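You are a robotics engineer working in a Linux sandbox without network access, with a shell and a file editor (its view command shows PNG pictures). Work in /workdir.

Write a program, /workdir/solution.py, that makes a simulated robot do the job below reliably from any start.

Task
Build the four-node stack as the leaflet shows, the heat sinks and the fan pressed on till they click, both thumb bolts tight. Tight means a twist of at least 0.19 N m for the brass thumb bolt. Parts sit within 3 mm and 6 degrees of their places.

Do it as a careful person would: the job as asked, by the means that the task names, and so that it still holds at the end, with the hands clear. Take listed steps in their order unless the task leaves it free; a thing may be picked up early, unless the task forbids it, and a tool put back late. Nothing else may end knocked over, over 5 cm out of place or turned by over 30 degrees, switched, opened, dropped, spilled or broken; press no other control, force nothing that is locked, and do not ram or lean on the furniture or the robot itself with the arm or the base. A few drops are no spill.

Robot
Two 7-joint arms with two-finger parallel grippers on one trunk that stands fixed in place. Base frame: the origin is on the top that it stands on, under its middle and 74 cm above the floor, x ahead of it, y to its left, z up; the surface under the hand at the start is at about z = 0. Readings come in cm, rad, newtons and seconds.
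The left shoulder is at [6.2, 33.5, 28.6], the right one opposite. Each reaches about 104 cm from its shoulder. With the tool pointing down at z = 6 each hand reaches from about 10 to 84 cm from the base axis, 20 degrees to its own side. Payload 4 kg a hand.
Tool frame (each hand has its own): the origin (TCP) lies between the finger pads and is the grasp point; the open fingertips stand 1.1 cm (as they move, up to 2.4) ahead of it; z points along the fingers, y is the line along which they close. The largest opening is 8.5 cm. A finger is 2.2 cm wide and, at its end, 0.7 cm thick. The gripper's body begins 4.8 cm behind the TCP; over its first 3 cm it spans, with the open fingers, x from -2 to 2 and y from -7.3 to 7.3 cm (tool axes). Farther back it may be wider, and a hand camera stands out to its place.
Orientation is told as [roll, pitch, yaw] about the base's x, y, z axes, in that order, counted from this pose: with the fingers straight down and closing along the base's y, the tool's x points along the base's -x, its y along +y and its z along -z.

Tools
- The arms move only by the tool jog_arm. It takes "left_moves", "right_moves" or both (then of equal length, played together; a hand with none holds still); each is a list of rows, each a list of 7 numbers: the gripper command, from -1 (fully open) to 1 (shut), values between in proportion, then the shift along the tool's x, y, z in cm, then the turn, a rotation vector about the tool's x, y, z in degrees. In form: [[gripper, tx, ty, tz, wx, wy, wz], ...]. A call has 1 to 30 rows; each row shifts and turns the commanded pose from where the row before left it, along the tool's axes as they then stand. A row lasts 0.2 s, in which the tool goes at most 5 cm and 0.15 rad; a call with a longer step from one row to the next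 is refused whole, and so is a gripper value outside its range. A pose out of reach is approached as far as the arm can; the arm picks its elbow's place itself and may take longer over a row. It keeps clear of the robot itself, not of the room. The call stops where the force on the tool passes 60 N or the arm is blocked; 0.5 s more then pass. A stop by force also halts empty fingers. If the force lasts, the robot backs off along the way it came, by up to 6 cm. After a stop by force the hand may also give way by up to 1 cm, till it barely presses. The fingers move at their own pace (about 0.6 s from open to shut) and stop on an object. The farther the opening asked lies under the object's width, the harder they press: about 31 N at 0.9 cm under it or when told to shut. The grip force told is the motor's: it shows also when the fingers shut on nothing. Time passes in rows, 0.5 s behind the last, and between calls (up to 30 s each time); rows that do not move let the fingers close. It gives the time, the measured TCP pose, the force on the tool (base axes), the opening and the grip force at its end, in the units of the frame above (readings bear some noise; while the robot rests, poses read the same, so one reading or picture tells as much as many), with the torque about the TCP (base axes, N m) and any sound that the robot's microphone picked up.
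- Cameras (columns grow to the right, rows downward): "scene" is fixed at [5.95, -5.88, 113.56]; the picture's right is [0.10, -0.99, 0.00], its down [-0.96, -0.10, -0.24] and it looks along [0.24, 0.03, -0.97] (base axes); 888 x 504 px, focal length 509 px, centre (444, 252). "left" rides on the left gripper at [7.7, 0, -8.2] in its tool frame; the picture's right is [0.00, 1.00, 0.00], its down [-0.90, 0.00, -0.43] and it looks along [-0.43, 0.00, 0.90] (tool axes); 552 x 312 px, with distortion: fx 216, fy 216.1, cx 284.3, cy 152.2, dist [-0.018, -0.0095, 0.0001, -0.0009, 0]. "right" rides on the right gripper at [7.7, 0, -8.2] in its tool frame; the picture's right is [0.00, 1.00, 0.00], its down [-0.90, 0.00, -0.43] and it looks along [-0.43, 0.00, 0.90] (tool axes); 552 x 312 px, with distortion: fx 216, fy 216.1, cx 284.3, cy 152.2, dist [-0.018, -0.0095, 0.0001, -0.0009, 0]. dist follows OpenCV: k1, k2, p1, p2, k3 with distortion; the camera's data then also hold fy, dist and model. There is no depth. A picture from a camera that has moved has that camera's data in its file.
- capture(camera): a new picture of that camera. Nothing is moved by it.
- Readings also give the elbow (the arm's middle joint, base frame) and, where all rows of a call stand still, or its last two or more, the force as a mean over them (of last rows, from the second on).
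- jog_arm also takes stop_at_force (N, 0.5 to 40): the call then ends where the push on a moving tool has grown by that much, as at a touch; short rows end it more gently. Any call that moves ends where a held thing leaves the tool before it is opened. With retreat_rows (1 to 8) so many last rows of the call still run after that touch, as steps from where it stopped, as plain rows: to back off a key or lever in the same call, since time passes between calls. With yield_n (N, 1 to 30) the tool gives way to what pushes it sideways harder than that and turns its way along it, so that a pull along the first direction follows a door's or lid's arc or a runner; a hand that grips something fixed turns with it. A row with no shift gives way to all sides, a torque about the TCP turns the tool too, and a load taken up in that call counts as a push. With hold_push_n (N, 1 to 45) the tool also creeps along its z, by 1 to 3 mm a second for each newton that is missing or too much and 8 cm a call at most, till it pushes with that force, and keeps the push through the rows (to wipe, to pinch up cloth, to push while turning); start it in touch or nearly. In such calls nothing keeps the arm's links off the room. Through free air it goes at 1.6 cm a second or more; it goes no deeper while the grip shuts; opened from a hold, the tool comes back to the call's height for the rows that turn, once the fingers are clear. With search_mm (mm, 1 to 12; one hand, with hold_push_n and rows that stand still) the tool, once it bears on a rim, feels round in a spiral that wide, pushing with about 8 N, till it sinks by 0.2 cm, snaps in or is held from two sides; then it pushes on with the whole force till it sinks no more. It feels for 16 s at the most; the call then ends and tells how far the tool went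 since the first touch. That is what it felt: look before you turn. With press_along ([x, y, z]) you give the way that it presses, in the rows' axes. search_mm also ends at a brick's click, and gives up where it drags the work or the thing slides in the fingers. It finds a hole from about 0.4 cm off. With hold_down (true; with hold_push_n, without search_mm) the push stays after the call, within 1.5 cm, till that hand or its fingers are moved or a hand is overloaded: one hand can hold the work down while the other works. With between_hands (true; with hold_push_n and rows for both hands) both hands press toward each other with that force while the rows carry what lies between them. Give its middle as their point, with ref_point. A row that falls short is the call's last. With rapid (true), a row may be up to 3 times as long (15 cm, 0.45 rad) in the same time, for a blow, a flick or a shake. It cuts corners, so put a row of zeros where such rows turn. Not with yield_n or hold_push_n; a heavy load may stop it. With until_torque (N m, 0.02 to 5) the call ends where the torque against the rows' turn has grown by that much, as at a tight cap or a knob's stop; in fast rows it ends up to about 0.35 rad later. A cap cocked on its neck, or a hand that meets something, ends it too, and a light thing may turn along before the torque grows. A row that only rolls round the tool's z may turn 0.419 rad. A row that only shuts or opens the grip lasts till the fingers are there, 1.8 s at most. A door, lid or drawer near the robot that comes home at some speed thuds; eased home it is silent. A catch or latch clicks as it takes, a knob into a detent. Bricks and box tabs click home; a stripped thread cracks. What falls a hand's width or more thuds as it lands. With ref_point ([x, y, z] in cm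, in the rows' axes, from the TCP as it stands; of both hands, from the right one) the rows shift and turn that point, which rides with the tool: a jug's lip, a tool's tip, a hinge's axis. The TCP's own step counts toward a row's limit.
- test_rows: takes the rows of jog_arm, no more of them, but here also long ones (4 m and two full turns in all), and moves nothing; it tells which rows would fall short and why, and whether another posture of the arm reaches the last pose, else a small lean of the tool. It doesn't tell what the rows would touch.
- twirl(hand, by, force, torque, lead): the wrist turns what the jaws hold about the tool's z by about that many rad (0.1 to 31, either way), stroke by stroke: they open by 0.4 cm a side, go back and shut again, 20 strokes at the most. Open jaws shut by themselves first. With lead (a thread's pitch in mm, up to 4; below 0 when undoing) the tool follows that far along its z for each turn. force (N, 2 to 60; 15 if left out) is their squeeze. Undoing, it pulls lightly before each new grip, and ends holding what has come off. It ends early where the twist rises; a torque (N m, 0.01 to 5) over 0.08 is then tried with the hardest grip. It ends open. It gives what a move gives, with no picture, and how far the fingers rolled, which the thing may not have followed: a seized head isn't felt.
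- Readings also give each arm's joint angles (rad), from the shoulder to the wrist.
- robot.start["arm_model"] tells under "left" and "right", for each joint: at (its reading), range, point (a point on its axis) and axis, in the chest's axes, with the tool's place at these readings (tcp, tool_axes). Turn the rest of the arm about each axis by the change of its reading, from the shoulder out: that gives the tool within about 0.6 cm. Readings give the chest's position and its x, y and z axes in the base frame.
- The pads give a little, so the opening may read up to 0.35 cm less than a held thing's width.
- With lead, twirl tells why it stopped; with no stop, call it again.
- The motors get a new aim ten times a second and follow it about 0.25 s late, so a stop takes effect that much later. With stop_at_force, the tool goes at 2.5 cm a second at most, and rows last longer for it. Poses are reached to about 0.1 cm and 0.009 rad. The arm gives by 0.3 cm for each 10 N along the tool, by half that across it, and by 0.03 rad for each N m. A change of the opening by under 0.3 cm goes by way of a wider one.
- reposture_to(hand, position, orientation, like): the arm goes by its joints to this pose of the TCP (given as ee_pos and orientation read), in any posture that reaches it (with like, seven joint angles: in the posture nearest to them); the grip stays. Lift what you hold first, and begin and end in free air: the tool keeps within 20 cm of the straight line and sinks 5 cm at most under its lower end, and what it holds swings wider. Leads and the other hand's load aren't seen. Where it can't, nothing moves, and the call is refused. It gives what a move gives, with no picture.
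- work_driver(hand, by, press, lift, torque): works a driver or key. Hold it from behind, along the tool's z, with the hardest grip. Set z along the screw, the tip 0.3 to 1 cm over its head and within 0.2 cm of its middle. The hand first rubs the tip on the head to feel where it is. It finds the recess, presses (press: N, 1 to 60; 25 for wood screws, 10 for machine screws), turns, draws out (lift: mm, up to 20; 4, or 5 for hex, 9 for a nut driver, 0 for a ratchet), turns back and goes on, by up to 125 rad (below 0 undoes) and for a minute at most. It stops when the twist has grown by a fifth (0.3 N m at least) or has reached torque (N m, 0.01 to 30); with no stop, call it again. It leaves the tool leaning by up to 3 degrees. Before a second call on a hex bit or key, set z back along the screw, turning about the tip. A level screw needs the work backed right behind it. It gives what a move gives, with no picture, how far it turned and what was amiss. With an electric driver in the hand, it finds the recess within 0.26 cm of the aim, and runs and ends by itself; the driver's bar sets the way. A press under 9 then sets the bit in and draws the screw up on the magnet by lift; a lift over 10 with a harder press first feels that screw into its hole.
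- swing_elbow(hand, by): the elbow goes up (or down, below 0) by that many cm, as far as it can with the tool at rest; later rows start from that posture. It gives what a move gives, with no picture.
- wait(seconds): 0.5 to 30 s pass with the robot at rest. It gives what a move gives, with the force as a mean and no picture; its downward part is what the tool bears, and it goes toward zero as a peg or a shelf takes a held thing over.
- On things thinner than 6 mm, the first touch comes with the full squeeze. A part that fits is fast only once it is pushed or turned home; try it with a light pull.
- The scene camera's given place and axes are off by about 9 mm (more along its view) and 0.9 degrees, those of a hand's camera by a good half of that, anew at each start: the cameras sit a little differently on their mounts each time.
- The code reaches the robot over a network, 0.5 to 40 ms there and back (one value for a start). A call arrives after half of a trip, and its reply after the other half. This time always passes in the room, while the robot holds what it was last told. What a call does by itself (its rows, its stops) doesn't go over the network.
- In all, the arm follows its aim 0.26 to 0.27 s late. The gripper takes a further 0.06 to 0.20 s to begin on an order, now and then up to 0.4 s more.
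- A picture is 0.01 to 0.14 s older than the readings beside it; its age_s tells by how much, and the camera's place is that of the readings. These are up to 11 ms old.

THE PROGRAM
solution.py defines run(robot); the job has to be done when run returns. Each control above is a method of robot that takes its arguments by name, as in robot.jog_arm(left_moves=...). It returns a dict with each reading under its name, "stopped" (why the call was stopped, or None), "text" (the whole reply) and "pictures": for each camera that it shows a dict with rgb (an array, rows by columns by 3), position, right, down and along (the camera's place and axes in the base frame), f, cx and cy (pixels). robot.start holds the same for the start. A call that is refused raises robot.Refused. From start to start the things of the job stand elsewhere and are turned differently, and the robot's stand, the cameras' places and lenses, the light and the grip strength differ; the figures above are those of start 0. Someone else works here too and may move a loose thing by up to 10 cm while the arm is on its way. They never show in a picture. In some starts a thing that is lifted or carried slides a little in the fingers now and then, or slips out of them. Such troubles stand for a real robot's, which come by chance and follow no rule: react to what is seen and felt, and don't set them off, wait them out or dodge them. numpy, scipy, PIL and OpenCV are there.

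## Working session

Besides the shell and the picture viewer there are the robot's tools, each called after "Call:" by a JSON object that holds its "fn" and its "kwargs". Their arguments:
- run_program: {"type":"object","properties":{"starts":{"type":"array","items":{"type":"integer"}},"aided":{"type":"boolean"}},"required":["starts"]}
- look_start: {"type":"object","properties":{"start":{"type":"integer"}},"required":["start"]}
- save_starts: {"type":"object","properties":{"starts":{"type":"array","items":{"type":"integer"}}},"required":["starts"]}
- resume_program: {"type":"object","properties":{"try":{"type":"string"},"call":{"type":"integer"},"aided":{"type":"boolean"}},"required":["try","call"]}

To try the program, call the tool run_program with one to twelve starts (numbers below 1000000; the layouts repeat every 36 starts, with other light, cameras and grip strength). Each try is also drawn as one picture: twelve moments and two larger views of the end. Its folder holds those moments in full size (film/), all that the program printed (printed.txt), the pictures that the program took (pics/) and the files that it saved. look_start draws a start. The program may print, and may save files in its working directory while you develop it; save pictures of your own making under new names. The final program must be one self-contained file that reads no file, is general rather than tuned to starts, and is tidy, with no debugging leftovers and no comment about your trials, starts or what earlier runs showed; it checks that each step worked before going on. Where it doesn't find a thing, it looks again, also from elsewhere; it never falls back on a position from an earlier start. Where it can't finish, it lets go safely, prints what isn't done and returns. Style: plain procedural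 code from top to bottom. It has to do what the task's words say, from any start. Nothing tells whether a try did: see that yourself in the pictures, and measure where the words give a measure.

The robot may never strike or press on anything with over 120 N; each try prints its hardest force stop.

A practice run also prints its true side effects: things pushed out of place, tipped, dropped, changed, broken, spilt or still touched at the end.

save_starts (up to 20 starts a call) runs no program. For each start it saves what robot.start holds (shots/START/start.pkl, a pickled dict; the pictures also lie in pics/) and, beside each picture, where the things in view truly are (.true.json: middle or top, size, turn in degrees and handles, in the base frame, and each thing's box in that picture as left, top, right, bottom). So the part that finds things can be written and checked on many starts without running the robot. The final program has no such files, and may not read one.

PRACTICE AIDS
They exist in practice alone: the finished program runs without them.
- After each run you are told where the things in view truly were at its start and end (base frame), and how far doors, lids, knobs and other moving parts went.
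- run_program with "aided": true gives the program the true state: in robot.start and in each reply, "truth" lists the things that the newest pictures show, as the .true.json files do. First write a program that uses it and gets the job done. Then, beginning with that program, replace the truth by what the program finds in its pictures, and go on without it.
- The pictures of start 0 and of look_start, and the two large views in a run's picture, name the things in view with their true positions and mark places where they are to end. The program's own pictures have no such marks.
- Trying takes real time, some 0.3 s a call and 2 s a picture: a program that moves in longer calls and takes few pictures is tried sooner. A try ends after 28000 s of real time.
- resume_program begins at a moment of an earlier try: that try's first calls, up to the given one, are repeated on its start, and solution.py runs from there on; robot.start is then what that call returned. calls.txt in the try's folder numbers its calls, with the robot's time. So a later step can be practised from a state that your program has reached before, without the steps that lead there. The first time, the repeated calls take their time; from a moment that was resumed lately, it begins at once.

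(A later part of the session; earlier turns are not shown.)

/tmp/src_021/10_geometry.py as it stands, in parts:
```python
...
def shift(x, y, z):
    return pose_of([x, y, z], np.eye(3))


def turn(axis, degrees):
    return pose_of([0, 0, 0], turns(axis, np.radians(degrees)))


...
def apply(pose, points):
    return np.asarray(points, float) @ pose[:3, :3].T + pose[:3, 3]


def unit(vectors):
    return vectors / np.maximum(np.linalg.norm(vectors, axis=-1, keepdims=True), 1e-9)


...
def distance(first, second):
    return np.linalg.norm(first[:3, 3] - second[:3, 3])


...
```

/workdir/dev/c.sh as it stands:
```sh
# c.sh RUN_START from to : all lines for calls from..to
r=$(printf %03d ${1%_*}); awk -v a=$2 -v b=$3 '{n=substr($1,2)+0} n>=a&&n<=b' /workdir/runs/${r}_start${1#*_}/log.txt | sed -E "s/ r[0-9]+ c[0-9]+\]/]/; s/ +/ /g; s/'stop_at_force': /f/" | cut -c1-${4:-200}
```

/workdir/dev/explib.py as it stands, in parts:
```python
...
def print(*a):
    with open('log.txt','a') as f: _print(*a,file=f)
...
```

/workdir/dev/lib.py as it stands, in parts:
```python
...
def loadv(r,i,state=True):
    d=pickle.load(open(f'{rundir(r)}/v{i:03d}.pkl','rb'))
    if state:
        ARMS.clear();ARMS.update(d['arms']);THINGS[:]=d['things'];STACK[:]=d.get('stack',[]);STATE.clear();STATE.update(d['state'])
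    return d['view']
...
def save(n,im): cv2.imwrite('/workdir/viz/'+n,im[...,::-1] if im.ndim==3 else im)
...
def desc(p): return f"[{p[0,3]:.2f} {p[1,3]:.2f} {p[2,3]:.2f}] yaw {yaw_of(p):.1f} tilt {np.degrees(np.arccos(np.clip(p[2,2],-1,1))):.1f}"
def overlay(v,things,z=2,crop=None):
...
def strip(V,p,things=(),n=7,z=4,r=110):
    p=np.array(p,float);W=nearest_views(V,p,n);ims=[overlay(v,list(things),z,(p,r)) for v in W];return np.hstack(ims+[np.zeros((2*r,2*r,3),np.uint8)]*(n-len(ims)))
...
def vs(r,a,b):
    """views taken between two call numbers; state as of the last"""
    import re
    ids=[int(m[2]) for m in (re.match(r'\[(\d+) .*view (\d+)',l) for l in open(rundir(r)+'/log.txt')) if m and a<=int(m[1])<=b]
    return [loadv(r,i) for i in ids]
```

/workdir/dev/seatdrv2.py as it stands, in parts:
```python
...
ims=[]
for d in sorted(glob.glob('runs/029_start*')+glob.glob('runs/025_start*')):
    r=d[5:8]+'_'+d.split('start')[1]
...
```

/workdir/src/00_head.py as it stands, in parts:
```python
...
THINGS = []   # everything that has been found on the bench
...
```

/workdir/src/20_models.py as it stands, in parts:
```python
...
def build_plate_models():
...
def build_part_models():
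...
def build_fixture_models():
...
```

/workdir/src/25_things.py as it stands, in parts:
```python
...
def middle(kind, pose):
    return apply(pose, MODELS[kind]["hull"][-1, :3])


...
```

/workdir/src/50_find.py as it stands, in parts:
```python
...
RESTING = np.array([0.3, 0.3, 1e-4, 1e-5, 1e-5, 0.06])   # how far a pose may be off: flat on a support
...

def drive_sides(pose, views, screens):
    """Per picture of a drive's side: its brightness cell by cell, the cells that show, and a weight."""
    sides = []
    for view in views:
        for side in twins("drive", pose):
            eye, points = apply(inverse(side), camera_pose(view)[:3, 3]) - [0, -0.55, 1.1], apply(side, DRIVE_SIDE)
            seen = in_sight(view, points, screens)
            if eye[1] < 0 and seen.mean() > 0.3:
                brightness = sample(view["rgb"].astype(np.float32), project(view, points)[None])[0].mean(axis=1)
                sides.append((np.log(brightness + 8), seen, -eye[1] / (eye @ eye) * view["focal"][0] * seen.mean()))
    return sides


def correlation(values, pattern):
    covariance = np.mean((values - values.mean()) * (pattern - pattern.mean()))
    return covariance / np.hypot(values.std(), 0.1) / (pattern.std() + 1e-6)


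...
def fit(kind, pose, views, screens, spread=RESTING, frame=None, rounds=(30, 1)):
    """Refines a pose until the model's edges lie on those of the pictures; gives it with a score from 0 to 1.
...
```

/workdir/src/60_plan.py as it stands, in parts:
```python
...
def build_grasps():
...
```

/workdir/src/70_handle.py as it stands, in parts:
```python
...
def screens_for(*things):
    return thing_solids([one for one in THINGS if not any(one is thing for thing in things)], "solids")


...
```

```bash
cd /workdir && sh dev/c.sh 30_287 84 116 230; sh dev/c.sh 30_279 430 483 200 | grep -v "wait\|capture\|view"
```

```text
[84 169s] view 23 left
[84 169s] after blue deck 0.39 [-0.48 0.4 -0. 0. 0. -0.18]
[84 169s] PLAN board seat left 1.2 [38.74 -23.30 0.92] yaw 117.9 tilt 10.9 tool [3.40 -0.00 2.77] yaw -90.0 tilt 180.0 2.7 
[85 169s] . jog_a l [ 22.83 -26.57 9.35] [ 0. 0.1 173.7] F [ 0.1 -0.7 -0.6] o 2.71 
[86 170s] . repos l [ 36.37 -19.24 10.97] [ 10.4 3.7 -151.5] F [0.3 1. 0.1] o 2.71 dq=0.01 
[87 172s] . repos l [ 36.41 -19.24 7.93] [ 10.3 3.8 -151.5] F [0.2 0.4 0.4] o 2.71 dq=0.02 
[89 174s] view 24 left
[89 174s] last look board 0.34 [ 0.41 -0.19 0.06 -0.05 -0.02 0.25]
[90 174s] . jog_a l [ 36.75 -19.88 3.04] [ 10.2 3.8 -151. ] F [-0.2 0.1 0.3] o 2.71 {f6}
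[91 177s] . jog_a l [ 36.75 -19.88 3.05] [ 10.2 3.8 -151. ] F [ 0.4 -0.8 0.2] o 1.86 
[92 178s] . jog_a l [ 36.37 -19.15 8. ] [ 10.2 3.8 -151. ] F [-0.4 -0.1 -0.9] o 1.86 {f15}
[93 181s] . repos l [ 36.39 -19.2 11.07] [ 10.1 3.8 -150.5] F [-1. 0. 0.1] o 1.86 dq=0.01 
[94 182s] . repos l [ 19.97 -20.45 9.96] [ 0. -0.1 -96.5] F [ 0.1 0.8 -0.3] o 1.86 dq=0.03 
[96 186s] TRUE load board off(tool mm) [-0.48 0.11 0.61] tilt 1 0
[96 186s] TRUE differs heat sink [19.5, -38.8, 0.7] 109.0 0 by [-24.08 14.01 0.05]
[96 186s] view 25 left
[96 186s] support blue deck 0.41 0.48 [-0.21 0.58 -0. 0. -0. 0.2 ]
[96 186s] in hand 0.36 [-0.12 -0.22 0.24 0.32 -0.17 0.06] 0.36 [-0.36 -0.07 0.55 0.28 -0.29 -0.01] 
[97 186s] . jog_a l [ 19.99 -20.6 6.1 ] [ 0.4 0.2 -96.1] F [ 0.3 -0.5 -0.1] o 1.86 {f6}
[98 189s] . jog_a l [ 20.03 -20.52 4.97] [ 0.5 0.2 -96.1] F [-0.2 1. 0.1] o 1.86 {f4} TOUCH
[98 191s] down [ 0.39 -0.14 -0.43]
[99 191s] . jog_a l [ 20.01 -20.53 4.97] [ 0.5 0.2 -96. ] F [0.3 0.3 0.5] o 1.86 {f4} TOUCH
[100 193s] . jog_a l [ 20.01 -20.52 4.95] [ 0.5 0.2 -96. ] F [ 0.1 0.2 -0.6] o 2.32 
[101 194s] . jog_a l [ 19.79 -20.58 10.06] [ 0.5 0.2 -96. ] F [-0.2 0.4 -0.9] o 2.32 {f15}
[103 198s] TRUE differs board [23.1, -20.9, 8.1] 174.0 0 by [-0.23 0.02 5.1 ]
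[103 198s] view 26 left
[103 198s] after board 0.04 [ 0.64 0.88 0. -0. 0. -0.24]
[104 198s] . repos l [ 22.94 -18.68 18.11] [ -0.1 -14.9 -80.1] F [ 0.2 0.6 -0.1] o 2.32 dq=0.01 
[106 200s] TRUE differs board [26.4, -18.7, 16.2] -170.0 15 by [ 3.07 2.22 13.2 ]
[106 200s] view 27 left
[107 200s] . repos l [ 25.44 -20.88 18.13] [ -0.1 -14.9 179.9] F [-1. -0.4 0. ] o 2.32 dq=0.01 
[109 207s] TRUE differs board [24.9, -24.3, 16.3] 90.0 15 by [ 1.57 -3.38 13.3 ]
[109 207s] view 28 left
[109 207s] after board 0.02 [ 0. 0.76 -0.08 -0.29 1. 0.69]
[109 207s] MISS
[110 207s] . repos l [ 25.47 -20.93 17.96] [ -0.1 -14.8 179.9] F [-0.6 -0.3 -0.3] o 2.32 dq=0.01 
[112 209s] TRUE differs board [24.9, -24.3, 16.1] 90.0 15 by [ 3.39 11.27 13.53]
[112 209s] view 29 left
[113 209s] . repos l [ 22.93 -23.07 17.98] [ 0.2 -15. 80.1] F [-0.8 0.1 -0.1] o 2.32 dq=0.04 heard: thud
[115 215s] TRUE differs board [19.5, -21.4, 3.3] -13.0 17 by [-2.01 14.17 0.73]
[115 215s] view 30 left
[116 215s] . repos l [ 21.63 -19.44 36.03] [-13.4 6.8 76.6] F [-0.5 0.3 0.4] o 2.32 dq=0.03 
[430 862s] after board 0.23 [-0.46 1.07 -0. 0. 0. 0.76]
[430 862s] PLAN drive detour right 5.1 [64.05 -44.10 -0.08] yaw -171.9 tilt 4.8 to [50.07 5.04 0.00] yaw -70.7 tilt 0.0 tool [0.01 0.15 3.55] yaw 177.6 tilt 175.7 2.1 
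[431 862s] . jog_a r [ 22.77 -14.13 18.38] [ -0.3 -32.3 -92.3] F [-0.2 0. 0.2] o 2.13 
[432 864s] . repos r [ 41.06 -24.3 20.96] [ 6. -8.4 -140.7] F [-1.1 -0.4 0.1] o 2.13 dq=0.00 
[433 868s] . repos r [ 48.57 -52.45 29.15] [ 9.3 15.8 174. ] F [-0.4 0.4 0.6] o 2.13 dq=0.01 
[434 871s] . repos r [ 64.17 -45.31 8.49] [ -9.2 0.6 -174.4] F [-1.1 -0.2 0.7] o 2.13 dq=0.02 
[436 875s] last look drive 0.05 [-0.91 -0.29 -0.03 0. 0.02 -0.3 ]
[436 875s] MISS
[437 875s] . repos r [ 64.19 -45.31 8.46] [ -8.1 4.5 -149.8] F [-0.6 -0.8 -0.4] o 2.13 dq=0.03 
[438 878s] . repos r [ 64.16 -46.2 14.43] [ -8. 4.5 -149.4] F [-0.1 0.6 0.3] o 2.13 dq=0.03 
[439 879s] . repos r [ 63.78 -44.35 25.09] [ 0. -0.1 -140. ] F [ 0.5 0.2 -0.8] o 2.13 dq=0.02 
[440 880s] . repos r [ 63.77 -44.42 21.99] [ -0.2 -0.2 -140. ] F [-0.2 -0.2 -0.3] o 2.13 dq=0.02 
[443 882s] . repos r [ 62.35 -45.59 23.19] [ -3.8 14.6 -154.8] F [ 0.2 -1. 0. ] o 2.13 dq=0.03 
[444 884s] . repos r [ 62.42 -45.63 16.16] [ 0. -15.3 40.2] F [-1.5 0. 0.6] o 2.13 dq=0.01 
[447 894s] . repos r [ 62.44 -45.69 28.11] [ -1.3 -15.2 45.6] F [0.5 0.6 0.4] o 2.13 dq=0.02 
[448 896s] . repos r [ 56.8 -34.38 18.09] [-32. 15. 59.7] F [-0.3 -0.3 -0.5] o 2.13 dq=0.04 
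[450 900s] found again drive 13 0.18 [64.13 -44.29 -0.00] yaw 7.9 tilt 0.0 [ 64.13 -44.29 1.1 ]
[451 900s] . repos r [ 55.04 -33.39 21.6 ] [-32. 14.9 59.8] F [ 0.7 1. -0.3] o 2.13 dq=0.03 
[454 912s] . repos r [ 63.73 -44.71 25.86] [ 0.1 0.1 59.9] F [-0.4 -0.2 0.4] o 2.13 dq=0.04 
[457 917s] . repos r [ 57.42 -46.63 24.93] [ 0. -15.2 19.8] F [-0.7 0.8 0. ] o 2.13 dq=0.01 
[459 920s] found again drive 27 0.22 [64.11 -44.08 -0.08] yaw -171.8 tilt 4.8 [ 64.11 -44.18 1.01]
[459 920s] PLAN drive detour right 6.2 [64.11 -44.08 -0.08] yaw -171.8 tilt 4.8 to [48.18 5.34 0.00] yaw -74.7 tilt 0.0 tool [0.05 -0.01 3.53] yaw 161.9 tilt 178.5 2.7 
[460 920s] . jog_a r [ 57.43 -46.61 24.91] [ 0.1 -15. 20. ] F [ 0.2 -0.4 0.1] o 2.71 
[461 941s] . repos r [ 64.01 -44.76 8.47] [ -4.9 0.4 169.8] F [ 0.2 -0.4 -0.7] o 2.71 dq=0.01 
[463 950s] last look drive 0.05 [-0.09 -0.04 -0. 0. 0.04 -0.46]
[464 950s] . jog_a r [ 64.11 -44.3 3.5 ] [ -4.9 0.4 169.8] F [-0.6 0.7 0.6] o 2.71 {f6}
[465 953s] . jog_a r [ 64.11 -44.31 3.51] [ -4.9 0.3 169.8] F [ 0.2 -0.2 0.4] o 1.13 
[466 954s] . jog_a r [ 63.99 -44.8 8.39] [ -4.9 0.4 169.8] F [ 0.8 0.5 -0.9] o 1.13 {f15}
[467 957s] . jog_a r [ 64.03 -44.78 3.5 ] [ -4.9 0.3 169.8] F [ 1.2 -0.4 0.9] o 1.13 {f3} TOUCH
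[468 962s] . jog_a r [ 64.02 -44.77 3.49] [ -4.9 0.3 169.8] F [-0.3 -0.4 -0.4] o 1.6 
[469 962s] . jog_a r [ 64.01 -45.18 8.4 ] [ -4.9 0.4 169.8] F [ 0.2 -1. -0.8] o 1.6 {f15}
[470 965s] . repos r [ 62.41 -45.96 19.23] [ -0.7 -15. 41.5] F [0. 0.1 0.3] o 1.6 dq=0.05 
[471 972s] . repos r [ 62.42 -46.02 16.16] [ 0.1 -14.9 40.1] F [ 0.6 -0.2 0.4] o 1.6 dq=0.02 
[473 974s] TRUE differs drive [64.2, -44.5, 1.1] 170.0 0 by [ 44.6 -34.43 -1.7 ]
[474 974s] . repos r [ 54.57 -36.59 36.02] [-22.6 27.4 98.1] F [ 0.8 -0.2 -0.3] o 1.6 dq=0.01 
[475 977s] . repos r [ 54.52 -36.64 18. ] [ 0.1 34.9 140. ] F [ 1.1 -0.3 -1. ] o 1.6 dq=0.03 
[478 980s] . repos r [ 54.59 -36.58 20.98] [ 0. 34.9 140. ] F [-0.2 0.4 0.9] o 1.6 dq=0.02 
[479 981s] . repos r [ 63.74 -44.76 22.07] [ 0.1 0.2 -140. ] F [-0.2 -0.5 0.9] o 1.6 dq=0.03 
[481 990s] found again drive 13 0.17 [64.12 -44.43 -0.08] yaw 170.2 tilt 5.0 [ 64.13 -44.52 1.02]
[481 990s] PLAN drive seat right 3.3 [64.12 -44.43 -0.08] yaw 170.2 tilt 5.0 tool [0.00 0.00 3.53] yaw 180.0 tilt 180.0 1.9 
[482 990s] . jog_a r [ 63.74 -44.76 22.07] [ 0.1 0.2 -140. ] F [ 0.1 -0.7 0.3] o 1.87 
[482 1001s] MISS
[483 1001s] . repos r [ 63.85 -44.75 22.07] [ 0.1 0.2 -140. ] F [ 0.4 -0.1 -0.6] o 1.87 dq=0.03 
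```

```bash
cd /workdir && cat src/30_arm.py
```

```text
# ---------------------------------------------------------------- the arms

def call(name, **arguments):
    """Runs a control of the robot, keeps its readings and notes when a part is heard to click home."""
    STATE["reply"] = getattr(STATE["robot"], name)(**arguments)
    STATE["clicked"] |= "snap" in STATE["reply"]["text"].partition("heard")[2]
    return STATE["reply"]


def reading(hand, name):
    return np.array(STATE["reply"][f"{hand}_{name}"], float)


def stopped_by(cause):
    return cause in (STATE["reply"].get("stopped") or "")


def tool_pose(hand):
    rotation = Rotation.from_euler("xyz", reading(hand, "orientation")).as_matrix()
    return pose_of(reading(hand, "ee_pos"), rotation @ TOOL_DOWN)


def other(hand):
    return HANDS[hand == "left"]


def learn_arm(hand):
    """Turns the given arm model back to its zero posture, in which the arm points straight up."""
    start = STATE["robot"].start
    model = start["arm_model"][hand]
    points, axes = np.array(model["point"] + [model["tcp"]]), unit(np.array(model["axis"]))
    tool = np.array(model["tool_axes"]).T
    for i in range(6, -1, -1):
        back = Rotation.from_rotvec(-axes[i] * model["at"][i]).as_matrix()
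        points[i + 1:] = points[i] + (points[i + 1:] - points[i]) @ back.T
        axes[i + 1:] = axes[i + 1:] @ back.T
        tool = back @ tool
    ARMS[hand] = {"points": points + start["chest position"], "signs": np.sign(axes.sum(axis=1)),
                  "tool": np.round(tool), "limits": np.array(model["range"])[:, 1], "aim": tool_pose(hand),
                  "grip": -1.0, "load": None, "mount": np.eye(4), "offsets": []}


def link_poses(hand, joints):
    """Poses of the seven links and of the tool, for each row of joint angles."""
    arm = ARMS[hand]
    angles = np.reshape(joints, (-1, 7)) * arm["signs"]
    poses = np.tile(np.eye(4), (len(angles), 8, 1, 1))
    rotation, position = np.eye(3), arm["points"][0]
    for i in range(7):
        rotation = rotation @ turns(1 if i % 2 else 2, angles[:, i])
        poses[:, i, :3, :3], poses[:, i, :3, 3] = rotation, position
        position = position + rotation @ (arm["points"][i + 1] - arm["points"][i])
    poses[:, 7, :3, :3], poses[:, 7, :3, 3] = rotation @ arm["tool"], position
    return poses


def solve_joints(hand, poses, swing):
    """Joint angles for each tool pose with the third joint at `swing`, and whether they are usable."""
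    arm = ARMS[hand]
    points, poses = arm["points"], np.reshape(poses, (-1, 4, 4))
    upper, fore = points[3, 2] - points[1, 2], points[5, 2] - points[3, 2]
    out, back = points[2, 1] - points[0, 1], points[5, 1] - points[2, 1]
    wrist = poses[:, :3, 3] - poses[:, :3, 2] * (points[7, 2] - points[5, 2]) - [*points[0, :2], points[1, 2]]
    third = np.full(len(poses), float(swing))
    a, b = 2 * upper * fore, 2 * out * fore * np.sin(swing)
    rest = (wrist ** 2).sum(axis=1) - upper ** 2 - fore ** 2 - out ** 2 - back ** 2 - 2 * out * back * np.cos(swing)
    fourth = np.arctan2(b, a) + np.arccos(np.clip(rest / np.hypot(a, b), -1, 1))
    local = np.c_[fore * np.sin(fourth), back + 0 * fourth, fore * np.cos(fourth)] @ turns(2, swing).T + [0, out, upper]
    ahead = np.sqrt(np.maximum(wrist[:, 0] ** 2 + wrist[:, 1] ** 2 - local[:, 1] ** 2, 0))
    first = np.arctan2(wrist[:, 1], wrist[:, 0]) - np.arctan2(local[:, 1], ahead)
    second = np.arctan2(ahead, wrist[:, 2]) - np.arctan2(local[:, 0], local[:, 2])
    forearm = turns(2, first) @ turns(1, second) @ turns(2, third) @ turns(1, fourth)
    bend = forearm.transpose(0, 2, 1) @ poses[:, :3, :3] @ arm["tool"].T
    side = np.where(abs(np.arctan2(bend[:, 1, 2], bend[:, 0, 2])) < 2.3, 1, -1)
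    joints = np.c_[first, second, third, fourth, np.arctan2(side * bend[:, 1, 2], side * bend[:, 0, 2]),
                   side * np.arccos(np.clip(bend[:, 2, 2], -1, 1)),
                   np.arctan2(side * bend[:, 2, 1], -side * bend[:, 2, 0])] * arm["signs"]
    usable = (abs(joints) < arm["limits"] - [0.3, 0.2, 0.2, 0.05, 0.2, 0.06, 0.15]).all(axis=1)
    return joints, usable & (fourth > 0.35) & (ahead > 8) & (abs(joints[:, 5]) > 0.2)


def finger_reach(opening):
    """How far the fingertips stand ahead of the TCP at this opening."""
    return np.sqrt(5.75 ** 2 - (opening / 2 - 0.55) ** 2) - 3.32


def finger_solids(narrow, wide):
    """The room that the two fingers take between two openings, in the tool frame."""
    tip = max(finger_reach(narrow), finger_reach(wide))
    boxes = [[-1.1, narrow / 2, tip - 1.4, 1.1, wide / 2 + 0.8, tip],
             [-1.1, narrow / 2, tip - 3.7, 1.1, wide / 2 + 1.05, tip - 1.4]]
    return np.vstack([solids_of(boxes), solids_of(boxes, turn(2, 180))])


def bar(start, end, half):
    """A link of a finger between two pivots (y, z), `half` cm thick to either side."""
    dy, dz = np.subtract(end, start)
    pose = shift(0, *start) @ turn(0, np.degrees(np.arctan2(dz, dy)))
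    return solids_of([[0.3 - half, -0.3, -0.4, half - 0.3, np.hypot(dy, dz) + 0.3, 0.4]], pose, 0.35)


def gripper_solids(opening):
    """The palm and the links that carry the fingers, in the tool frame."""
    tip, side, crank = finger_reach(opening), opening / 2, 0.7 - 0.095 * opening
    knuckle = (3.06 + 3.17 * np.cos(crank), 3.17 * np.sin(crank) - 8.35)
    heel, root = (side + 2.57, tip - 5.1), (side + 0.75, tip - 4.45)
    links = np.vstack([bar((3.06, -8.35), knuckle, 1.45), bar(knuckle, heel, 1.45), bar(heel, root, 1.45),
                       bar((1.32, -7.75), root, 2)])
    return np.vstack([links, placed(links, turn(2, 180))[0], solids_of([[-2.1, -4.3, -10.5, 2.1, 4.3, -6.3]])])


def hand_solids(opening):
    """The gripper without its fingers, with cameras and wrist, in the tool frame."""
    boxes = [[-5.8, -2, -12, -3, 2, -8.3], [6.4, -2.1, -11.5, 10, 2.1, -8.0], [3, -1, -12.6, 7, 1, -10.2],
             [3, -4.6, -17, 7.7, 4.6, -13.6]]
    return np.vstack([gripper_solids(opening), solids_of(boxes), solids_of([[0, 0, -31, 0, 0, -11.5]], radius=3.9)])


def link_solids(poses):
    """Upper arm, elbow, forearm and wrist as capsules, for each set of link poses."""
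    capsules = ((2, [0, 0, -3, 0, 0, 21], 5.5), (3, [0, -3, 0, 0, 3, 0], 4.8),
                (4, [0, 0, -21, 0, 0, 6], 4.8), (5, [0, -2.5, 0, 0, 2.5, 0], 3.9))
    return np.hstack([placed(solids_of([box], radius=radius), poses[:, link]) for link, box, radius in capsules])


def robot_solids(hand, with_other=True):
    """What this arm has to avoid of the robot: the columns, the mast and the other arm."""
    solids = [solids_of([[-10, -4.5, 0, 5, 4.5, 13]]), solids_of([[-9, 0, 0, -1, 0, 100]], radius=2.5)]
    for arm in ARMS.values():
        x, y, top = *arm["points"][0, :2], arm["points"][1, 2]
        solids += [solids_of([[x, y, 0, x, y, top]], radius=4.8), solids_of([[x, y, top - 4, x, y, top]], radius=7)]
    if with_other:
        poses = link_poses(other(hand), reading(other(hand), "joint angles"))
        tool = np.vstack([hand_solids(8.5), finger_solids(0, 8.5)])
        solids += [link_solids(poses)[0], placed(tool, poses[:, 7])[0]]
    solids = np.vstack(solids)
    solids[:, 15] += 1.0
    return solids


def wall_solids():
    """The two walls, and the room that other jobs may take farther along the bench."""
    side, back = STATE["side wall"], STATE["back wall"]
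    return solids_of([[-60, side - 30, -9, 120, side, 150], [back, -150, -9, back + 30, 150, 150],
                      [44, side + 100, -9, 120, 150, 30], [16, side + 100, -9, 120, 150, 12]])


def bench_solids(top=0.0):
    return solids_of([[-9, -150, -9, 120, 150, top]])


def travel_clearance(hand, joints, with_other=True):
    """The free space around the arm, its hand and its load, for each row of joint angles."""
    load, opening = ARMS[hand]["load"], float(reading(hand, "opening"))
    tool = [hand_solids(opening), finger_solids(opening, opening)]
    if load:
        tool.append(placed(MODELS[load["kind"]]["hull"], load["in hand"])[0])
    poses = link_poses(hand, joints)
    links = link_solids(poses)
    links[..., 15] += 0.5
    room = np.vstack([wall_solids(), bench_solids(), thing_solids(standing()), robot_solids(hand, with_other)])
    return clearance(np.hstack([links, placed(np.vstack(tool), poses[:, 7])]), room)


def postures(hand, *lines):
    """For lists of tool poses, postures that reach all of a line with the links clear, and which exist."""
    room = np.vstack([wall_solids(), robot_solids(hand, False),
                      thing_solids([thing for thing in THINGS if "leaflet" in thing["kind"]])])
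    lines = np.reshape(lines, (len(lines), -1, 4, 4))
    best, found = np.zeros(lines.shape[:2] + (7,)), np.zeros(lines.shape[1], bool)
    for swing in (0, 0.3, -0.3, 0.6, -0.6):
        wanted = np.flatnonzero(~found)
        joints, usable = map(np.array, zip(*[solve_joints(hand, poses[wanted], swing) for poses in lines]))
        good = usable.all(axis=0) & (abs(joints - joints[0]).max(axis=(0, 2)) < 0.9)
        for row in joints:
            good[good] = clearance(link_solids(link_poses(hand, row[good])), room) > 1.2
        best[:, wanted[good]] = joints[:, good]
        found[wanted[good]] = True
    return best, found


def sweep(hand, start, end):
    """Postures along a move by the joints, about 2 cm apart at the hand."""
    ends = link_poses(hand, [start, end])[:, 7]
    count = 3 + int(distance(*ends) / 2 + abs(end - start).max() * 7)
    return np.linspace(start, end, count)


def find_route(hand, start, goal, spare, margin):
    """The shortest chain of joint moves, through raised and `spare` random postures, that keeps a margin; or None."""
    ends = link_poses(hand, [start, goal])[:, 7]
    nodes = [start, goal]
    for joints, pose in zip((start, goal), ends):
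        raised = [shift(0, 0, rise) @ pose for rise in (3, 7, 12, 18, 26)]
        raised += [pose @ shift(0, 0, -back) for back in (6, 14)]
        for _ in range(spare):
            away = shift(*RANDOM.uniform([-18, -18, 0], [12, 18, 28]))
            raised.append(away @ pose @ nudge(np.r_[0, 0, 0, RANDOM.normal(0, [0.2, 0.2, 0.7])]))
        found, usable = solve_joints(hand, raised, joints[2] * ARMS[hand]["signs"][2])
        nodes += list(found[usable])
    nodes += [np.r_[node[:6], roll] for node in nodes[:16] for roll in (start[6], goal[6])]
    nodes = np.array(nodes)
    free = travel_clearance(hand, nodes)
    keep = np.r_[True, True, free[2:] > min(1.5, free[:2].min())]
    nodes, free = nodes[keep], np.minimum(free[keep] - 0.25, margin)
    change = abs(nodes[:, None] - nodes)
    cost = change.max(axis=2) + 0.3 * change[..., :6].sum(axis=2) + 0.3
    checked = set()
    for _ in range(60 + 10 * spare):
        before = dijkstra(cost, indices=0, return_predecessors=True)[1]
        if before[1] < 0:
            break
        route = [1]
        while route[0]:
            route.insert(0, before[route[0]])
        for a, b in zip(route, route[1:]):
            if (a, b) not in checked:
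                checked.add((a, b))
                path = sweep(hand, nodes[a], nodes[b])
                steps = np.arange(len(path))
                needed = np.minimum(np.minimum(free[a] + 0.1 * steps, free[b] + 0.1 * steps[::-1]), margin)
                if (travel_clearance(hand, path) < needed).any():
                    cost[a, b] = cost[b, a] = np.inf
                    break
        else:
            return nodes[route]
    return None


def jog(hand, rows, **options):
    rows = [[ARMS[hand]["grip"], *map(float, row)] for row in rows]
    return call("jog_arm", **{f"{hand}_moves": rows}, **options)


def move_line(hand, goal, pace=2.0, **options):
    """Moves the tool straight to a pose, `pace` cm a row; tells whether it went all the way."""
    arm = ARMS[hand]
    start, step = arm["aim"], step_between(arm["aim"], goal)
    count = int(np.clip(np.ceil(max(np.linalg.norm(step[:3]), 25 * np.linalg.norm(step[3:])) / pace), 1, 30))
    rows = [np.r_[Rotation.from_rotvec(-step[3:] * i / count).apply(step[:3]), np.degrees(step[3:])] / count
            for i in range(count)]
    reply = jog(hand, rows, **options)
    short = bool(reply["stopped"]) or "out of reach" in reply["text"]
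    done = step_between(start, tool_pose(hand))[:3] @ step[:3] / max(step[:3] @ step[:3], 1e-9)
    arm["aim"] = start @ nudge(step * np.clip(done, 0, 1)) if short else goal
    if "now the measured one" in reply["text"]:
        arm["aim"] = tool_pose(hand)
    return not short


def set_opening(hand, opening):
    ARMS[hand]["grip"] = float(np.clip(1 - opening / 4.25, -1, 1))
    jog(hand, np.zeros((1, 6)))
    return float(reading(hand, "opening"))


def load_lost(hand):
    """Whether fingers that should hold a thing are closer together than any part is wide."""
    return bool(ARMS[hand]["load"]) and reading(hand, "opening") < 0.7


def reposture(hand, start, end):
    """One move by the joints, in halves where the tool would stray from a straight line; tells whether it arrived."""
    path = link_poses(hand, sweep(hand, start, end))[:, 7]
    points = path[:, :3, 3]
    bulge = np.linalg.norm(points - np.linspace(points[0], points[-1], len(points)), axis=1).max()
    if bulge < 10 and points[:, 2].min() > points[[0, -1], 2].min() - 3:
        orientation = Rotation.from_matrix(path[-1, :3, :3] @ TOOL_DOWN).as_euler("xyz")
        try:
            reply = call("reposture_to", hand=hand, position=points[-1].tolist(), orientation=orientation.tolist(),
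                         like=end.tolist())
            arrived = not (reply["stopped"] or load_lost(hand)) and distance(tool_pose(hand), path[-1]) < 1
            ARMS[hand]["aim"] = path[-1] if arrived else tool_pose(hand)
            return arrived
        except STATE["robot"].Refused:
            if abs(end - start).max() < 0.15:
                return move_line(hand, path[-1])
    return reposture(hand, start, (start + end) / 2) and reposture(hand, (start + end) / 2, end)


def follow_route(hand, goal):
    """Moves the arm to a posture around everything known; tells whether it got there."""
    for spare, margin in ((0, 1.8), (12, 1.8), (12, 0.9), (40, 0.3)):
        start = reading(hand, "joint angles")
        if abs(goal - start).max() < 0.01:
            return True
        route = find_route(hand, start, goal, spare, margin)
        if route is None:
            continue
        for last, onward in zip(route, route[1:]):
            if not reposture(hand, last, onward):
                break
        else:
            return True
        if load_lost(hand):
            break
        if stopped_by("force") or stopped_by("blocked"):
            reposture(hand, reading(hand, "joint angles"), last)
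            break
    return False


def parked(hand):
    return tool_pose(hand)[2, 3] > 55


def park(hand):
    """Folds an arm up above its own column, turned away from the work as far as the wall allows."""
    if parked(hand):
        return
    outward = 1 if hand == "left" else -1
    roll = reading(hand, "joint angles")[6]
    options = np.array([[outward * bearing * ARMS[hand]["signs"][0], -0.25, 0, 1.05, 0, 1.9, last]
                        for last in (roll, 0) for bearing in (0.3, 0, -0.2)])
    follow_route(hand, options[np.argmax(travel_clearance(hand, options))])


def travel(hand, goal):
    park(other(hand))
    return follow_route(hand, goal)
```

```bash
cd /workdir && cat > /tmp/a.py <<'EOF'
exec(open('/workdir/dev/lib.py').read()); build_plate_models();build_part_models();build_fixture_models();build_grasps()
ims=[]
for i in (25,26,27):
    v=loadv('30_287',i); ims.append(overlay(v,[],5,(apply(v['tool'],np.array([0.6,0,1.5])),300)))
V=vs('30_279',430,463)
p=shift(64.15,-44.25,0)@turn(2,7.3)
a=strip(V,middle('drive',p),[],6,3,150); b=strip(V,middle('drive',p),[dict(kind='drive',pose=p)],6,3,150)
save('a.png',np.vstack([np.hstack(ims),a,b]))
for t in THINGS:
    if np.linalg.norm(t['pose'][:2,3]-p[:2,3])<35 and not t['seated']: print(t['kind'],desc(t['pose']))
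EOF
python /tmp/a.py; grep -h -A8 "PLAN board seat.*tool \[3.40 *-\?0.00" runs/030_*/log.txt runs/029_*/log.txt | grep -c PLAN; grep -h "PLAN board" runs/030_*/log.txt runs/029_*/log.txt runs/025_*/log.txt | sed -E 's/.*tool (\[[^]]*\]).*/\1/' | sort | uniq -c | sort -rn | head -12; grep -n "def build_grasps" -A48 src/60_plan.py
```

```text
leaflet [54.38 -17.97 0.52] yaw -3.0 tilt 29.9
mat [30.20 -38.60 -0.00] yaw 0.1 tilt 0.0
heat sink [50.32 -57.12 0.00] yaw 92.9 tilt 0.0
rack [45.77 -32.00 0.00] yaw 1.8 tilt 0.0
bolt [55.59 -43.90 0.45] yaw 0.0 tilt 0.8
bolt [54.97 -48.98 0.45] yaw -0.0 tilt 0.3
holder [55.27 -46.39 -0.00] yaw -98.5 tilt 0.0
drive [64.11 -44.08 -0.08] yaw -171.8 tilt 4.8
4
     44 [3.00 0.05 2.40]
     17 [2.43 0.05 2.56]
     16 [3.17 0.05 2.56]
     10 [3.40 0.45 3.00]
     10 [3.40 0.23 2.92]
      8 [2.10 0.05 2.67]
      7 [2.93 0.05 2.65]
      7 [2.27 0.05 2.65]
      6 [3.40 -0.45 3.00]
      5 [3.40 -0.23 2.92]
      3 [3.40 0.00 2.77]
      3 [3.40 -0.70 2.98]
41:def build_grasps():
42-    straight, crosswise, from_below = np.eye(4), turn(2, 90), turn(0, 180)
43-    deck = grasps_on(DECKS[0], shift(0, 3.9, 0), 1.8, 7.8, 1.2, [0.45], 0, (0, -2, 2))
44-    for (x, y), side, way in product(BOLT_HOLES, (-1, 1), (straight, crosswise)):
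45-        post = shift(side * x, y, 0) @ way
46-        deck += grasps_on(DECKS[0], post, 1.5, 1.5, DECK_HEIGHT, [0.6, 1.35], 3)
47-        deck += grasps_on(DECKS[0], post @ from_below, 1.5, 1.5, -0.3, [-3.25, -3.0], 3, (-1.4, -1, 1, 1.4),
48-                          (-62, -56, 56, 62))
49-    grasps = {kind: deck for kind in DECKS}
50-    grasps["board"] = (grasps_on("board", shift(3.0, 0.05, 0), 5.2, 1.5, 1.5, [0.35], 0, (0, -0.4, 0.4))
51-                       + grasps_on("board", shift(0.3, 0, 0), 5.6, 7, 0.16, [-0.08], 1.5, (0, -1.2), [0])
52-                       + grasps_on("board", shift(3.4, 0, 0) @ crosswise, 1.9, 5, 1.6, [0.35, 0.8], 0.8, (0, -1, 1))
53-                       + grasps_on("board", shift(2.6, 0, 0) @ from_below, 5.6, 3, 0, [-0.9], 1.5))
54-    grasps["drive"] = (grasps_on("drive", straight, 1.1, 7, 2.2, [1.1, 1.45], 0, (0, -2, 2))
55-                       + grasps_on("drive", crosswise, 7, 1.1, 2.2, [0.2, 1.1], 1.5, (0, -1.15, 1.15)))
56-    grasps["heat sink"] = (grasps_on("heat sink", crosswise, 2.8, 2.2, 1.3, [0.45, 0.15], 0)
57-                           + grasps_on("heat sink", straight, 2.2, 2.8, 1.3, [0.45, 0.15], 0.4))
58-    grasps["roof"] = sum((grasps_on("roof", way, 5.68, 5.68, 1.1, [0.43], 0) for way in (straight, crosswise)), [])
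59-    for y in (-3.65, 3.65):
60-        grasps["roof"] += grasps_on("roof", shift(0, y, 0) @ from_below, 3.1, 4, 0, [-0.8], 1.5, (0, -0.5, 0.5))
61-    grasps["fan"] = (grasps_on("fan", straight, 5, 5, 2, [1.0], 0, (0, -1.2, 1.2))
62-                     + grasps_on("fan", from_below, 5, 5, 0, [-1.0], 1.5))
63-    grasps["bolt"] = grasps_on("bolt", straight, KNOB_WIDTH, 2.2, KNOB_TOP, [KNOB_BOTTOM - 0.3], 0, (0, -0.45, 0.45),
64-                               (*LEANS, -70, 70, -86, 86))
65-    for kind, some in grasps.items():
66-        MODELS[kind]["grasps"] = [dict(grasp, pose=twin @ grasp["pose"])
67-                                  for twin in twins(kind, straight) for grasp in some]
68-    for kind, axes in (("drive", [0]), ("heat sink", [0, 1, 2]), ("fan", [0, 1])):
69-        MODELS[kind]["grasps"] += tumbling_grasps(kind, axes)
70-    for side in (-90, 90):
71-        on_its_side = shift(0, 0, 1.1) @ turn(0, side)
72-        MODELS["drive"]["grasps"] += grasps_on("drive", on_its_side, 2.2, 7, 0.55, [-0.4], 1, (0, -2, 2))
73-
74-
75-def lifted(tools, height, slant=0.0):
76-    """Tool poses raised as steeply as the fingers can slide off what lies between them, or aslant the way they lean."""
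77-    raised = np.array(tools)
78-    closing, way = raised[..., :3, 1], [0, 0, 1] - slant * unit(raised[..., :3, 2] * [1, 1, 0])
79-    raised[..., :3, 3] += height * unit(np.cross(closing, np.cross(way, closing)))
80-    return raised
81-
82-
83-def points_down(tools):
84-    return (tools[..., 2, 2] < -0.3) & (abs(tools[..., 2, 1]) < 0.65)
85-
86-
87-def tool_margins(hand, tools, spans, rise, others, slant=0.0):
88-    """The free space beside the fingers and around the hand on the way down to each tool pose.
89-
```

View /workdir/viz/a.png

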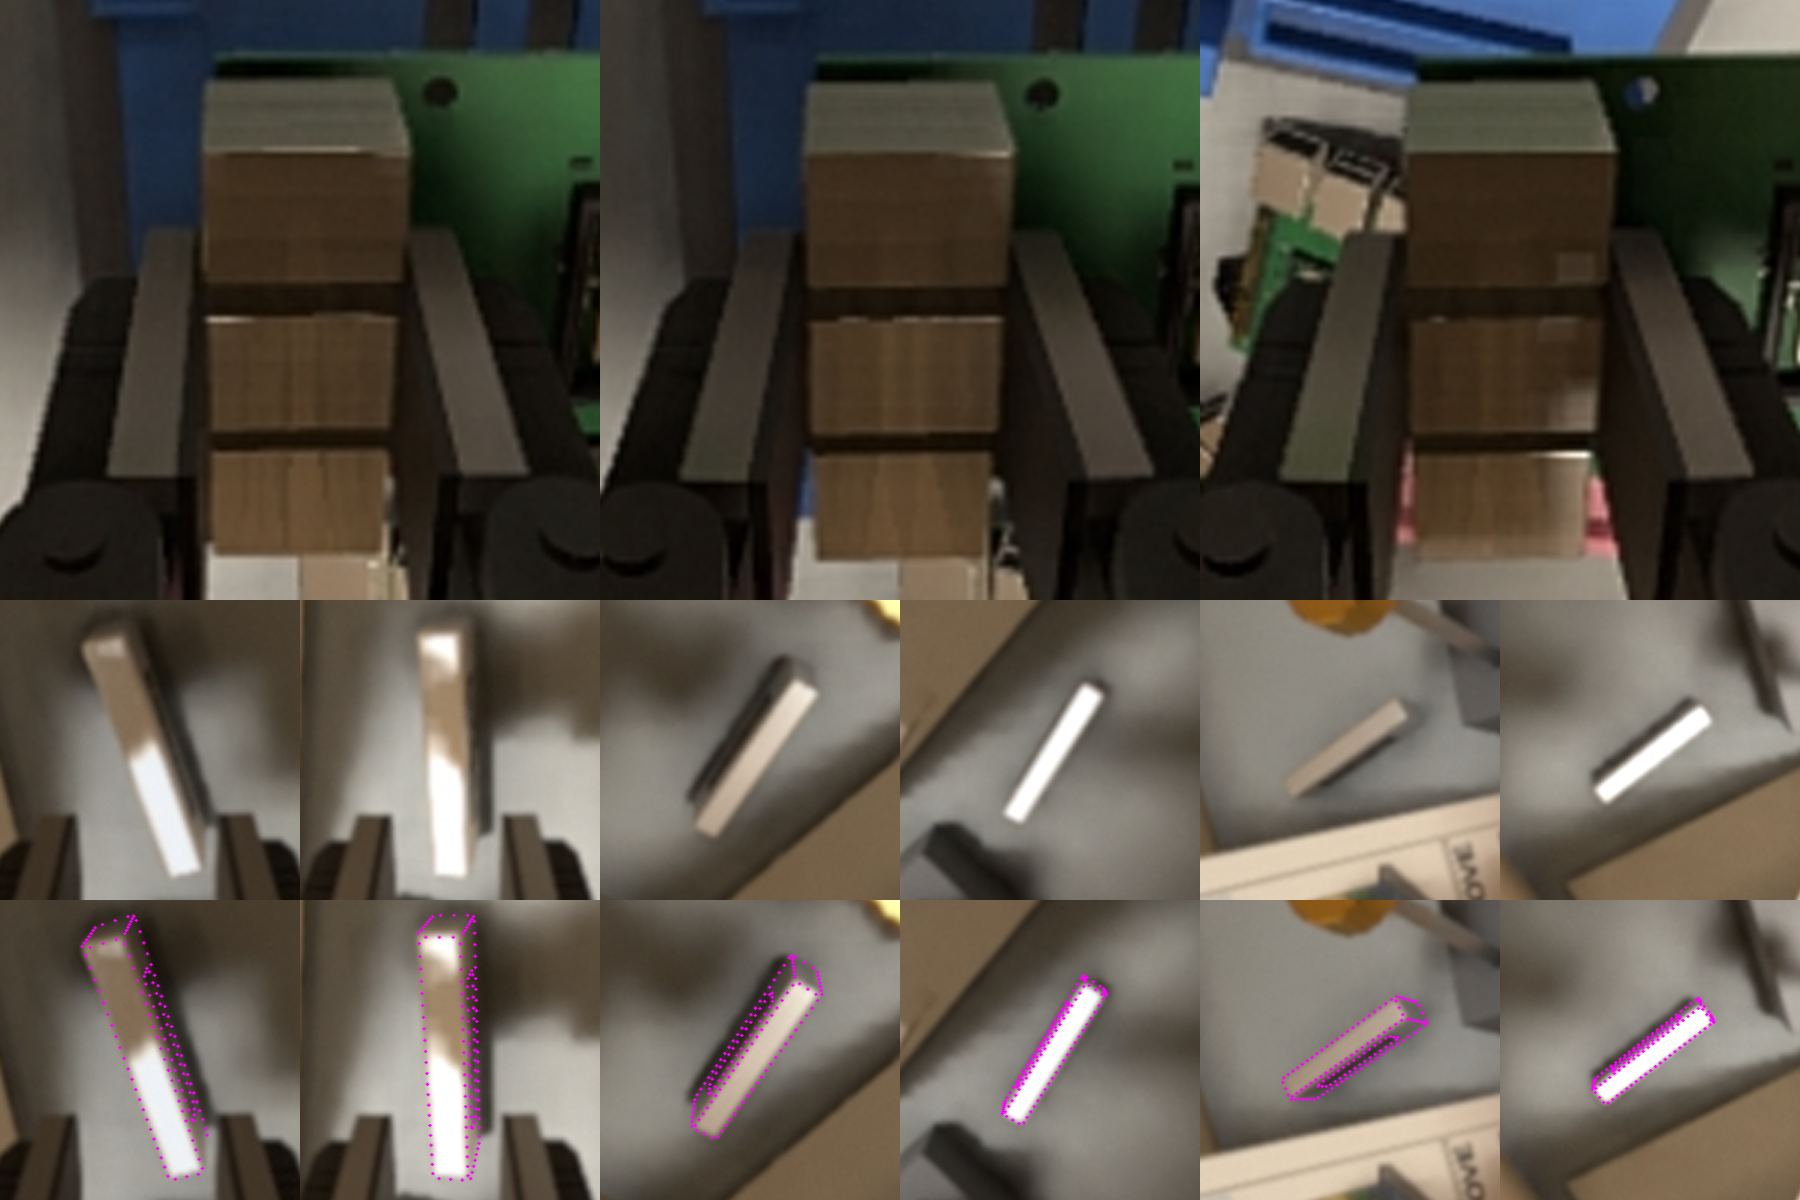

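```bash
cd /workdir && sed -n 1,40p src/60_plan.py; sed -n 87,135p src/60_plan.py; grep -n "def clearance" -A32 src/10_geometry.py; cat > /tmp/a.py <<'EOF'
exec(open('/workdir/dev/lib.py').read()); build_plate_models();build_part_models();build_fixture_models();build_grasps()
import re,inspect
src=open('src/50_find.py').read(); src=src[src.index('def drive_sides'):src.index('def correlation')]
src=src.replace('if eye[1] < 0 and','slant = -unit(eye)[1] - CUT\n            if slant > 0 and').replace('-eye[1] / (eye @ eye) *','GAIN*slant / np.linalg.norm(eye) *')
exec(src); open('/tmp/sides.py','w').write(src)
R=[]
for d in sorted(glob.glob('runs/029_start*')+glob.glob('runs/030_start*')):
    r=d[5:8]+'_'+d.split('start')[1]
    for l in open(d+'/log.txt').read().splitlines():
        m=re.match(r'\[(\d+) .*view (\d+)',l)
        if m: last=int(m[2])
        if 'last look drive' in l:
            v=loadv(r,last)
            th=min([t for t in THINGS if t['kind']=='drive'],key=lambda t:distance(t['pose'],v['tool']@shift(0,0,8)))
            o=[]
            for CUT,GAIN in ((0,1),(0.15,1.5),(0.22,2)):
                o.append(fit('drive',th['pose'],[v],screens_for(th),RESTING/3,rounds=(6,1))[1])
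            R.append(o)
            if min(o)<0.15: print(r,last,np.array(o))
print(np.percentile(R,[5,10,25,50],axis=0))
EOF
python /tmp/a.py
```

```text
# ---------------------------------------------------------------- choosing grasps

PICK_GAP, RELEASE_GAP = 0.8, 0.45   # how much wider than a part the fingers open
USUAL_RISE = 5.0                    # from this height the hand comes straight down
NO_WAY = 30                         # the cost of what can't be done
MOST_SKEW = {"heat sink": (45, 10, 0.8), "drive": (30, 35, 0), "bolt": (0, 0, 0)}   # yaw, roll (degrees) and slide
LEANS = (0, -10, 10, -20, 20, -32, 32, -45, 45, -56, 56)


def grasps_on(kind, frame, width, length, top, floors, cost, slides=(0,), leans=LEANS):
    """Grasps on two faces that lie `width` apart along a frame's y, with the fingers down to one of the `floors`."""
    pad = np.array([[x, 0, finger_reach(width) - z] for x in spaced(-1.1, 1.1, 0.2) for z in spaced(0, 2.4, 0.06)])
    parts = np.vstack([finger_solids(width + 0.1, width + PICK_GAP), hand_solids(width + PICK_GAP)])
    grasps = []
    for (rank, floor), slide, lean, flip in product(enumerate(floors), slides, leans, (0, 180)):
        dip = 1.1 * np.sin(np.radians(lean))
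        tool = shift(slide - dip, 0, floor + abs(dip)) @ turn(1, lean) @ pose_of([0, 0, finger_reach(width)], TOOL_DOWN)
        touching, pose = apply(tool, pad), frame @ tool @ turn(2, flip)
        share = np.mean((abs(touching[:, 0]) < length / 2) & (touching[:, 2] < top))
        if share > 0.06 and clearance(placed(parts, pose), MODELS[kind]["solids"])[0] > 0:
            grasps.append({"pose": pose, "width": width, "cost": cost + 0.6 * rank + 0.3 * abs(slide) + 0.1 / share})
    return grasps


def tumbling_grasps(kind, axes):
    """Slanting grasps over each edge of a block, whose fingers stay clear of the bench on both faces opposite."""
    centre, half = MODELS[kind]["hull"][0, :3], MODELS[kind]["hull"][0, 12:15]
    grasps = []
    for frame in Rotation.create_group("O").as_matrix().round():
        long, wide, high = abs(frame).T @ half
        for lean in (33, 45, 57) if frame[axes, 1].any() else ():
            way = turn(1, lean)[:3, 2]
            tip = np.minimum(0.8 * way, np.array([long, 9, high]) - 0.17 - 1.1 * way[::-1])
            pose = pose_of(centre, frame) @ shift(*tip) @ turn(1, lean) @ shift(0, 0, -finger_reach(2 * wide))
            grasps.append({"pose": pose, "width": 2 * wide, "cost": 1.5})
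    return grasps


def tool_margins(hand, tools, spans, rise, others, slant=0.0):
    """The free space beside the fingers and around the hand on the way down to each tool pose.

    `spans` holds for each the narrowest and the widest opening.
    """
    knobs = [solids_of([np.tile(middle("bolt", one["pose"]), 2)], radius=1.25)
             for one in others if one["kind"] == "bolt"]
    room = np.vstack([thing_solids(others, "solids"), *knobs, wall_solids(), robot_solids(hand, False)])
    spans, near, far = np.broadcast_to(spans, (len(tools), 2)), np.zeros(len(tools)), np.zeros(len(tools))
    for span in np.unique(spans, axis=0):
        mine = (spans == span).all(axis=1)
        down, low, halfway, up = [lifted(tools[mine], height, slant) for height in (0, 2, rise / 2, rise)]
        fingers, body = finger_solids(*span), hand_solids(span[1])
        near[mine] = np.min([clearance(placed(fingers, poses), room, 0.4) for poses in (down, low)], axis=0)
        near[mine] -= clearance(placed(fingers, down), bench_solids(-0.15)) < 0
        far[mine] = np.min([clearance(placed(body, poses), np.vstack([room, bench_solids()]), 2.0)
                            for poses in (down, halfway, up)], axis=0)
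    return near, far


def grasp_costs(hand, tools, spans, rise, others, slant=0.0):
    """What it costs to come down to each tool pose (infinite if blocked or out of reach), and the postures above."""
    costs, starts = np.full(len(tools), np.inf), np.zeros((len(tools), 7))
    usable = np.flatnonzero(points_down(tools))
    joints, found = postures(hand, *[lifted(tools[usable], height, slant) for height in (rise, rise / 2, -0.4)])
    usable, joints = usable[found], joints[:, found]
    near, far = tool_margins(hand, tools[usable], np.broadcast_to(spans, (len(tools), 2))[usable], rise, others, slant)
    lean = np.degrees(np.arccos(np.minimum(-tools[usable, 2, 2], 1)))
    slack = (ARMS[hand]["limits"] - abs(joints)).min(axis=(0, 2))
    cost = 12 * (0.4 - near) ** 2 + 0.8 * (2.0 - far) + (lean / 42) ** 2
    cost += 3 * np.maximum(0.3 - slack, 0) + abs(joints[0, :, 2])
    costs[usable], starts[usable] = np.where((near > 0.03) & (far > 0.3), cost, np.inf), joints[0]
    return costs, starts


def rise_of(kind, pose):
    """How high above this pose a part is clear of what it sits in."""
    if kind != "bolt" or pose[2, 2] < 0.9:
        return USUAL_RISE
    return ROD_LENGTH + 1.7 if np.linalg.norm(pose[:2, 3] - STACK[0]["pose"][:2, 3]) < 7.4 else 6.0


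def miss_costs(tools):
    """Tool poses like those that have failed before are tried later."""
    return sum(0.8 * alike(tools, missed, 3, 180) + 2 * alike(tools, missed, 1, 12) for missed in MISSES)


def cheapest(plans):
    return min(plans, key=lambda plan: plan["cost"], default={"cost": NO_WAY})
112:def clearance(groups, obstacles, enough=3.0):
113-    """For each group of solids, its smallest gap to the obstacles, up to `enough`."""
114-    result = np.full(len(groups), float(enough))
115-    if not len(groups) or not len(obstacles):
116-        return result
117-    reach, size = extents(groups) + enough, extents(obstacles)
118-    low, high = groups[..., :3] - reach, groups[..., :3] + reach
119-    near = ((obstacles[:, :3] + size > low.min(axis=(0, 1))) & (obstacles[:, :3] - size < high.max(axis=(0, 1))))
120-    obstacles, size = obstacles[near.all(axis=1)], size[near.all(axis=1)]
121-    for first in range(0, len(groups), 100):
122-        part = slice(first, first + 100)
123-        close = True
124-        for axis in range(3):
125-            close = close & (high[part, :, None, axis] > obstacles[:, axis] - size[:, axis])
126-            close = close & (low[part, :, None, axis] < obstacles[:, axis] + size[:, axis])
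127-        group, solid, obstacle = np.nonzero(close)
128-        np.minimum.at(result, first + group, gaps(groups[first + group, solid], obstacles[obstacle]))
129-    return result
130-
131-
132-def ray_depths(origins, directions, solids):
133-    """Where each ray enters each solid, in lengths of its direction; infinite if it misses."""
134-    axes = axes_of(solids)
135-    enter, leave = -np.inf, np.inf
136-    for k in range(3):
137-        start = np.reshape(origins, (-1, 3)) @ axes[:, :, k].T - (solids[:, :3] * axes[:, :, k]).sum(axis=1)
138-        rate = directions @ axes[:, :, k].T + 1e-12
139-        half = (solids[:, 12 + k] + solids[:, 15] - 0.004) / abs(rate)
140-        enter, leave = np.maximum(enter, -start / rate - half), np.minimum(leave, -start / rate + half)
141-    return np.where((leave > enter) & (leave > 0), enter, np.inf)
142-
143-
144-def hidden(points, eyes, solids):
029_233 68 [0.1  0.19 0.19]
029_240 80 [0.14 0.15 0.14]
030_254 76 [0.08 0.11 0.11]
030_254 86 [0.1  0.13 0.12]
030_278 67 [0.13 0.24 0.24]
030_279 77 [0.05 0.09 0.09]
030_279 84 [0.05 0.09 0.09]
030_280 69 [0.09 0.22 0.22]
030_287 105 [0.1  0.16 0.15]
[[0.1  0.16 0.15]
 [0.18 0.19 0.19]
 [0.23 0.24 0.24]
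 [0.26 0.26 0.26]]
```

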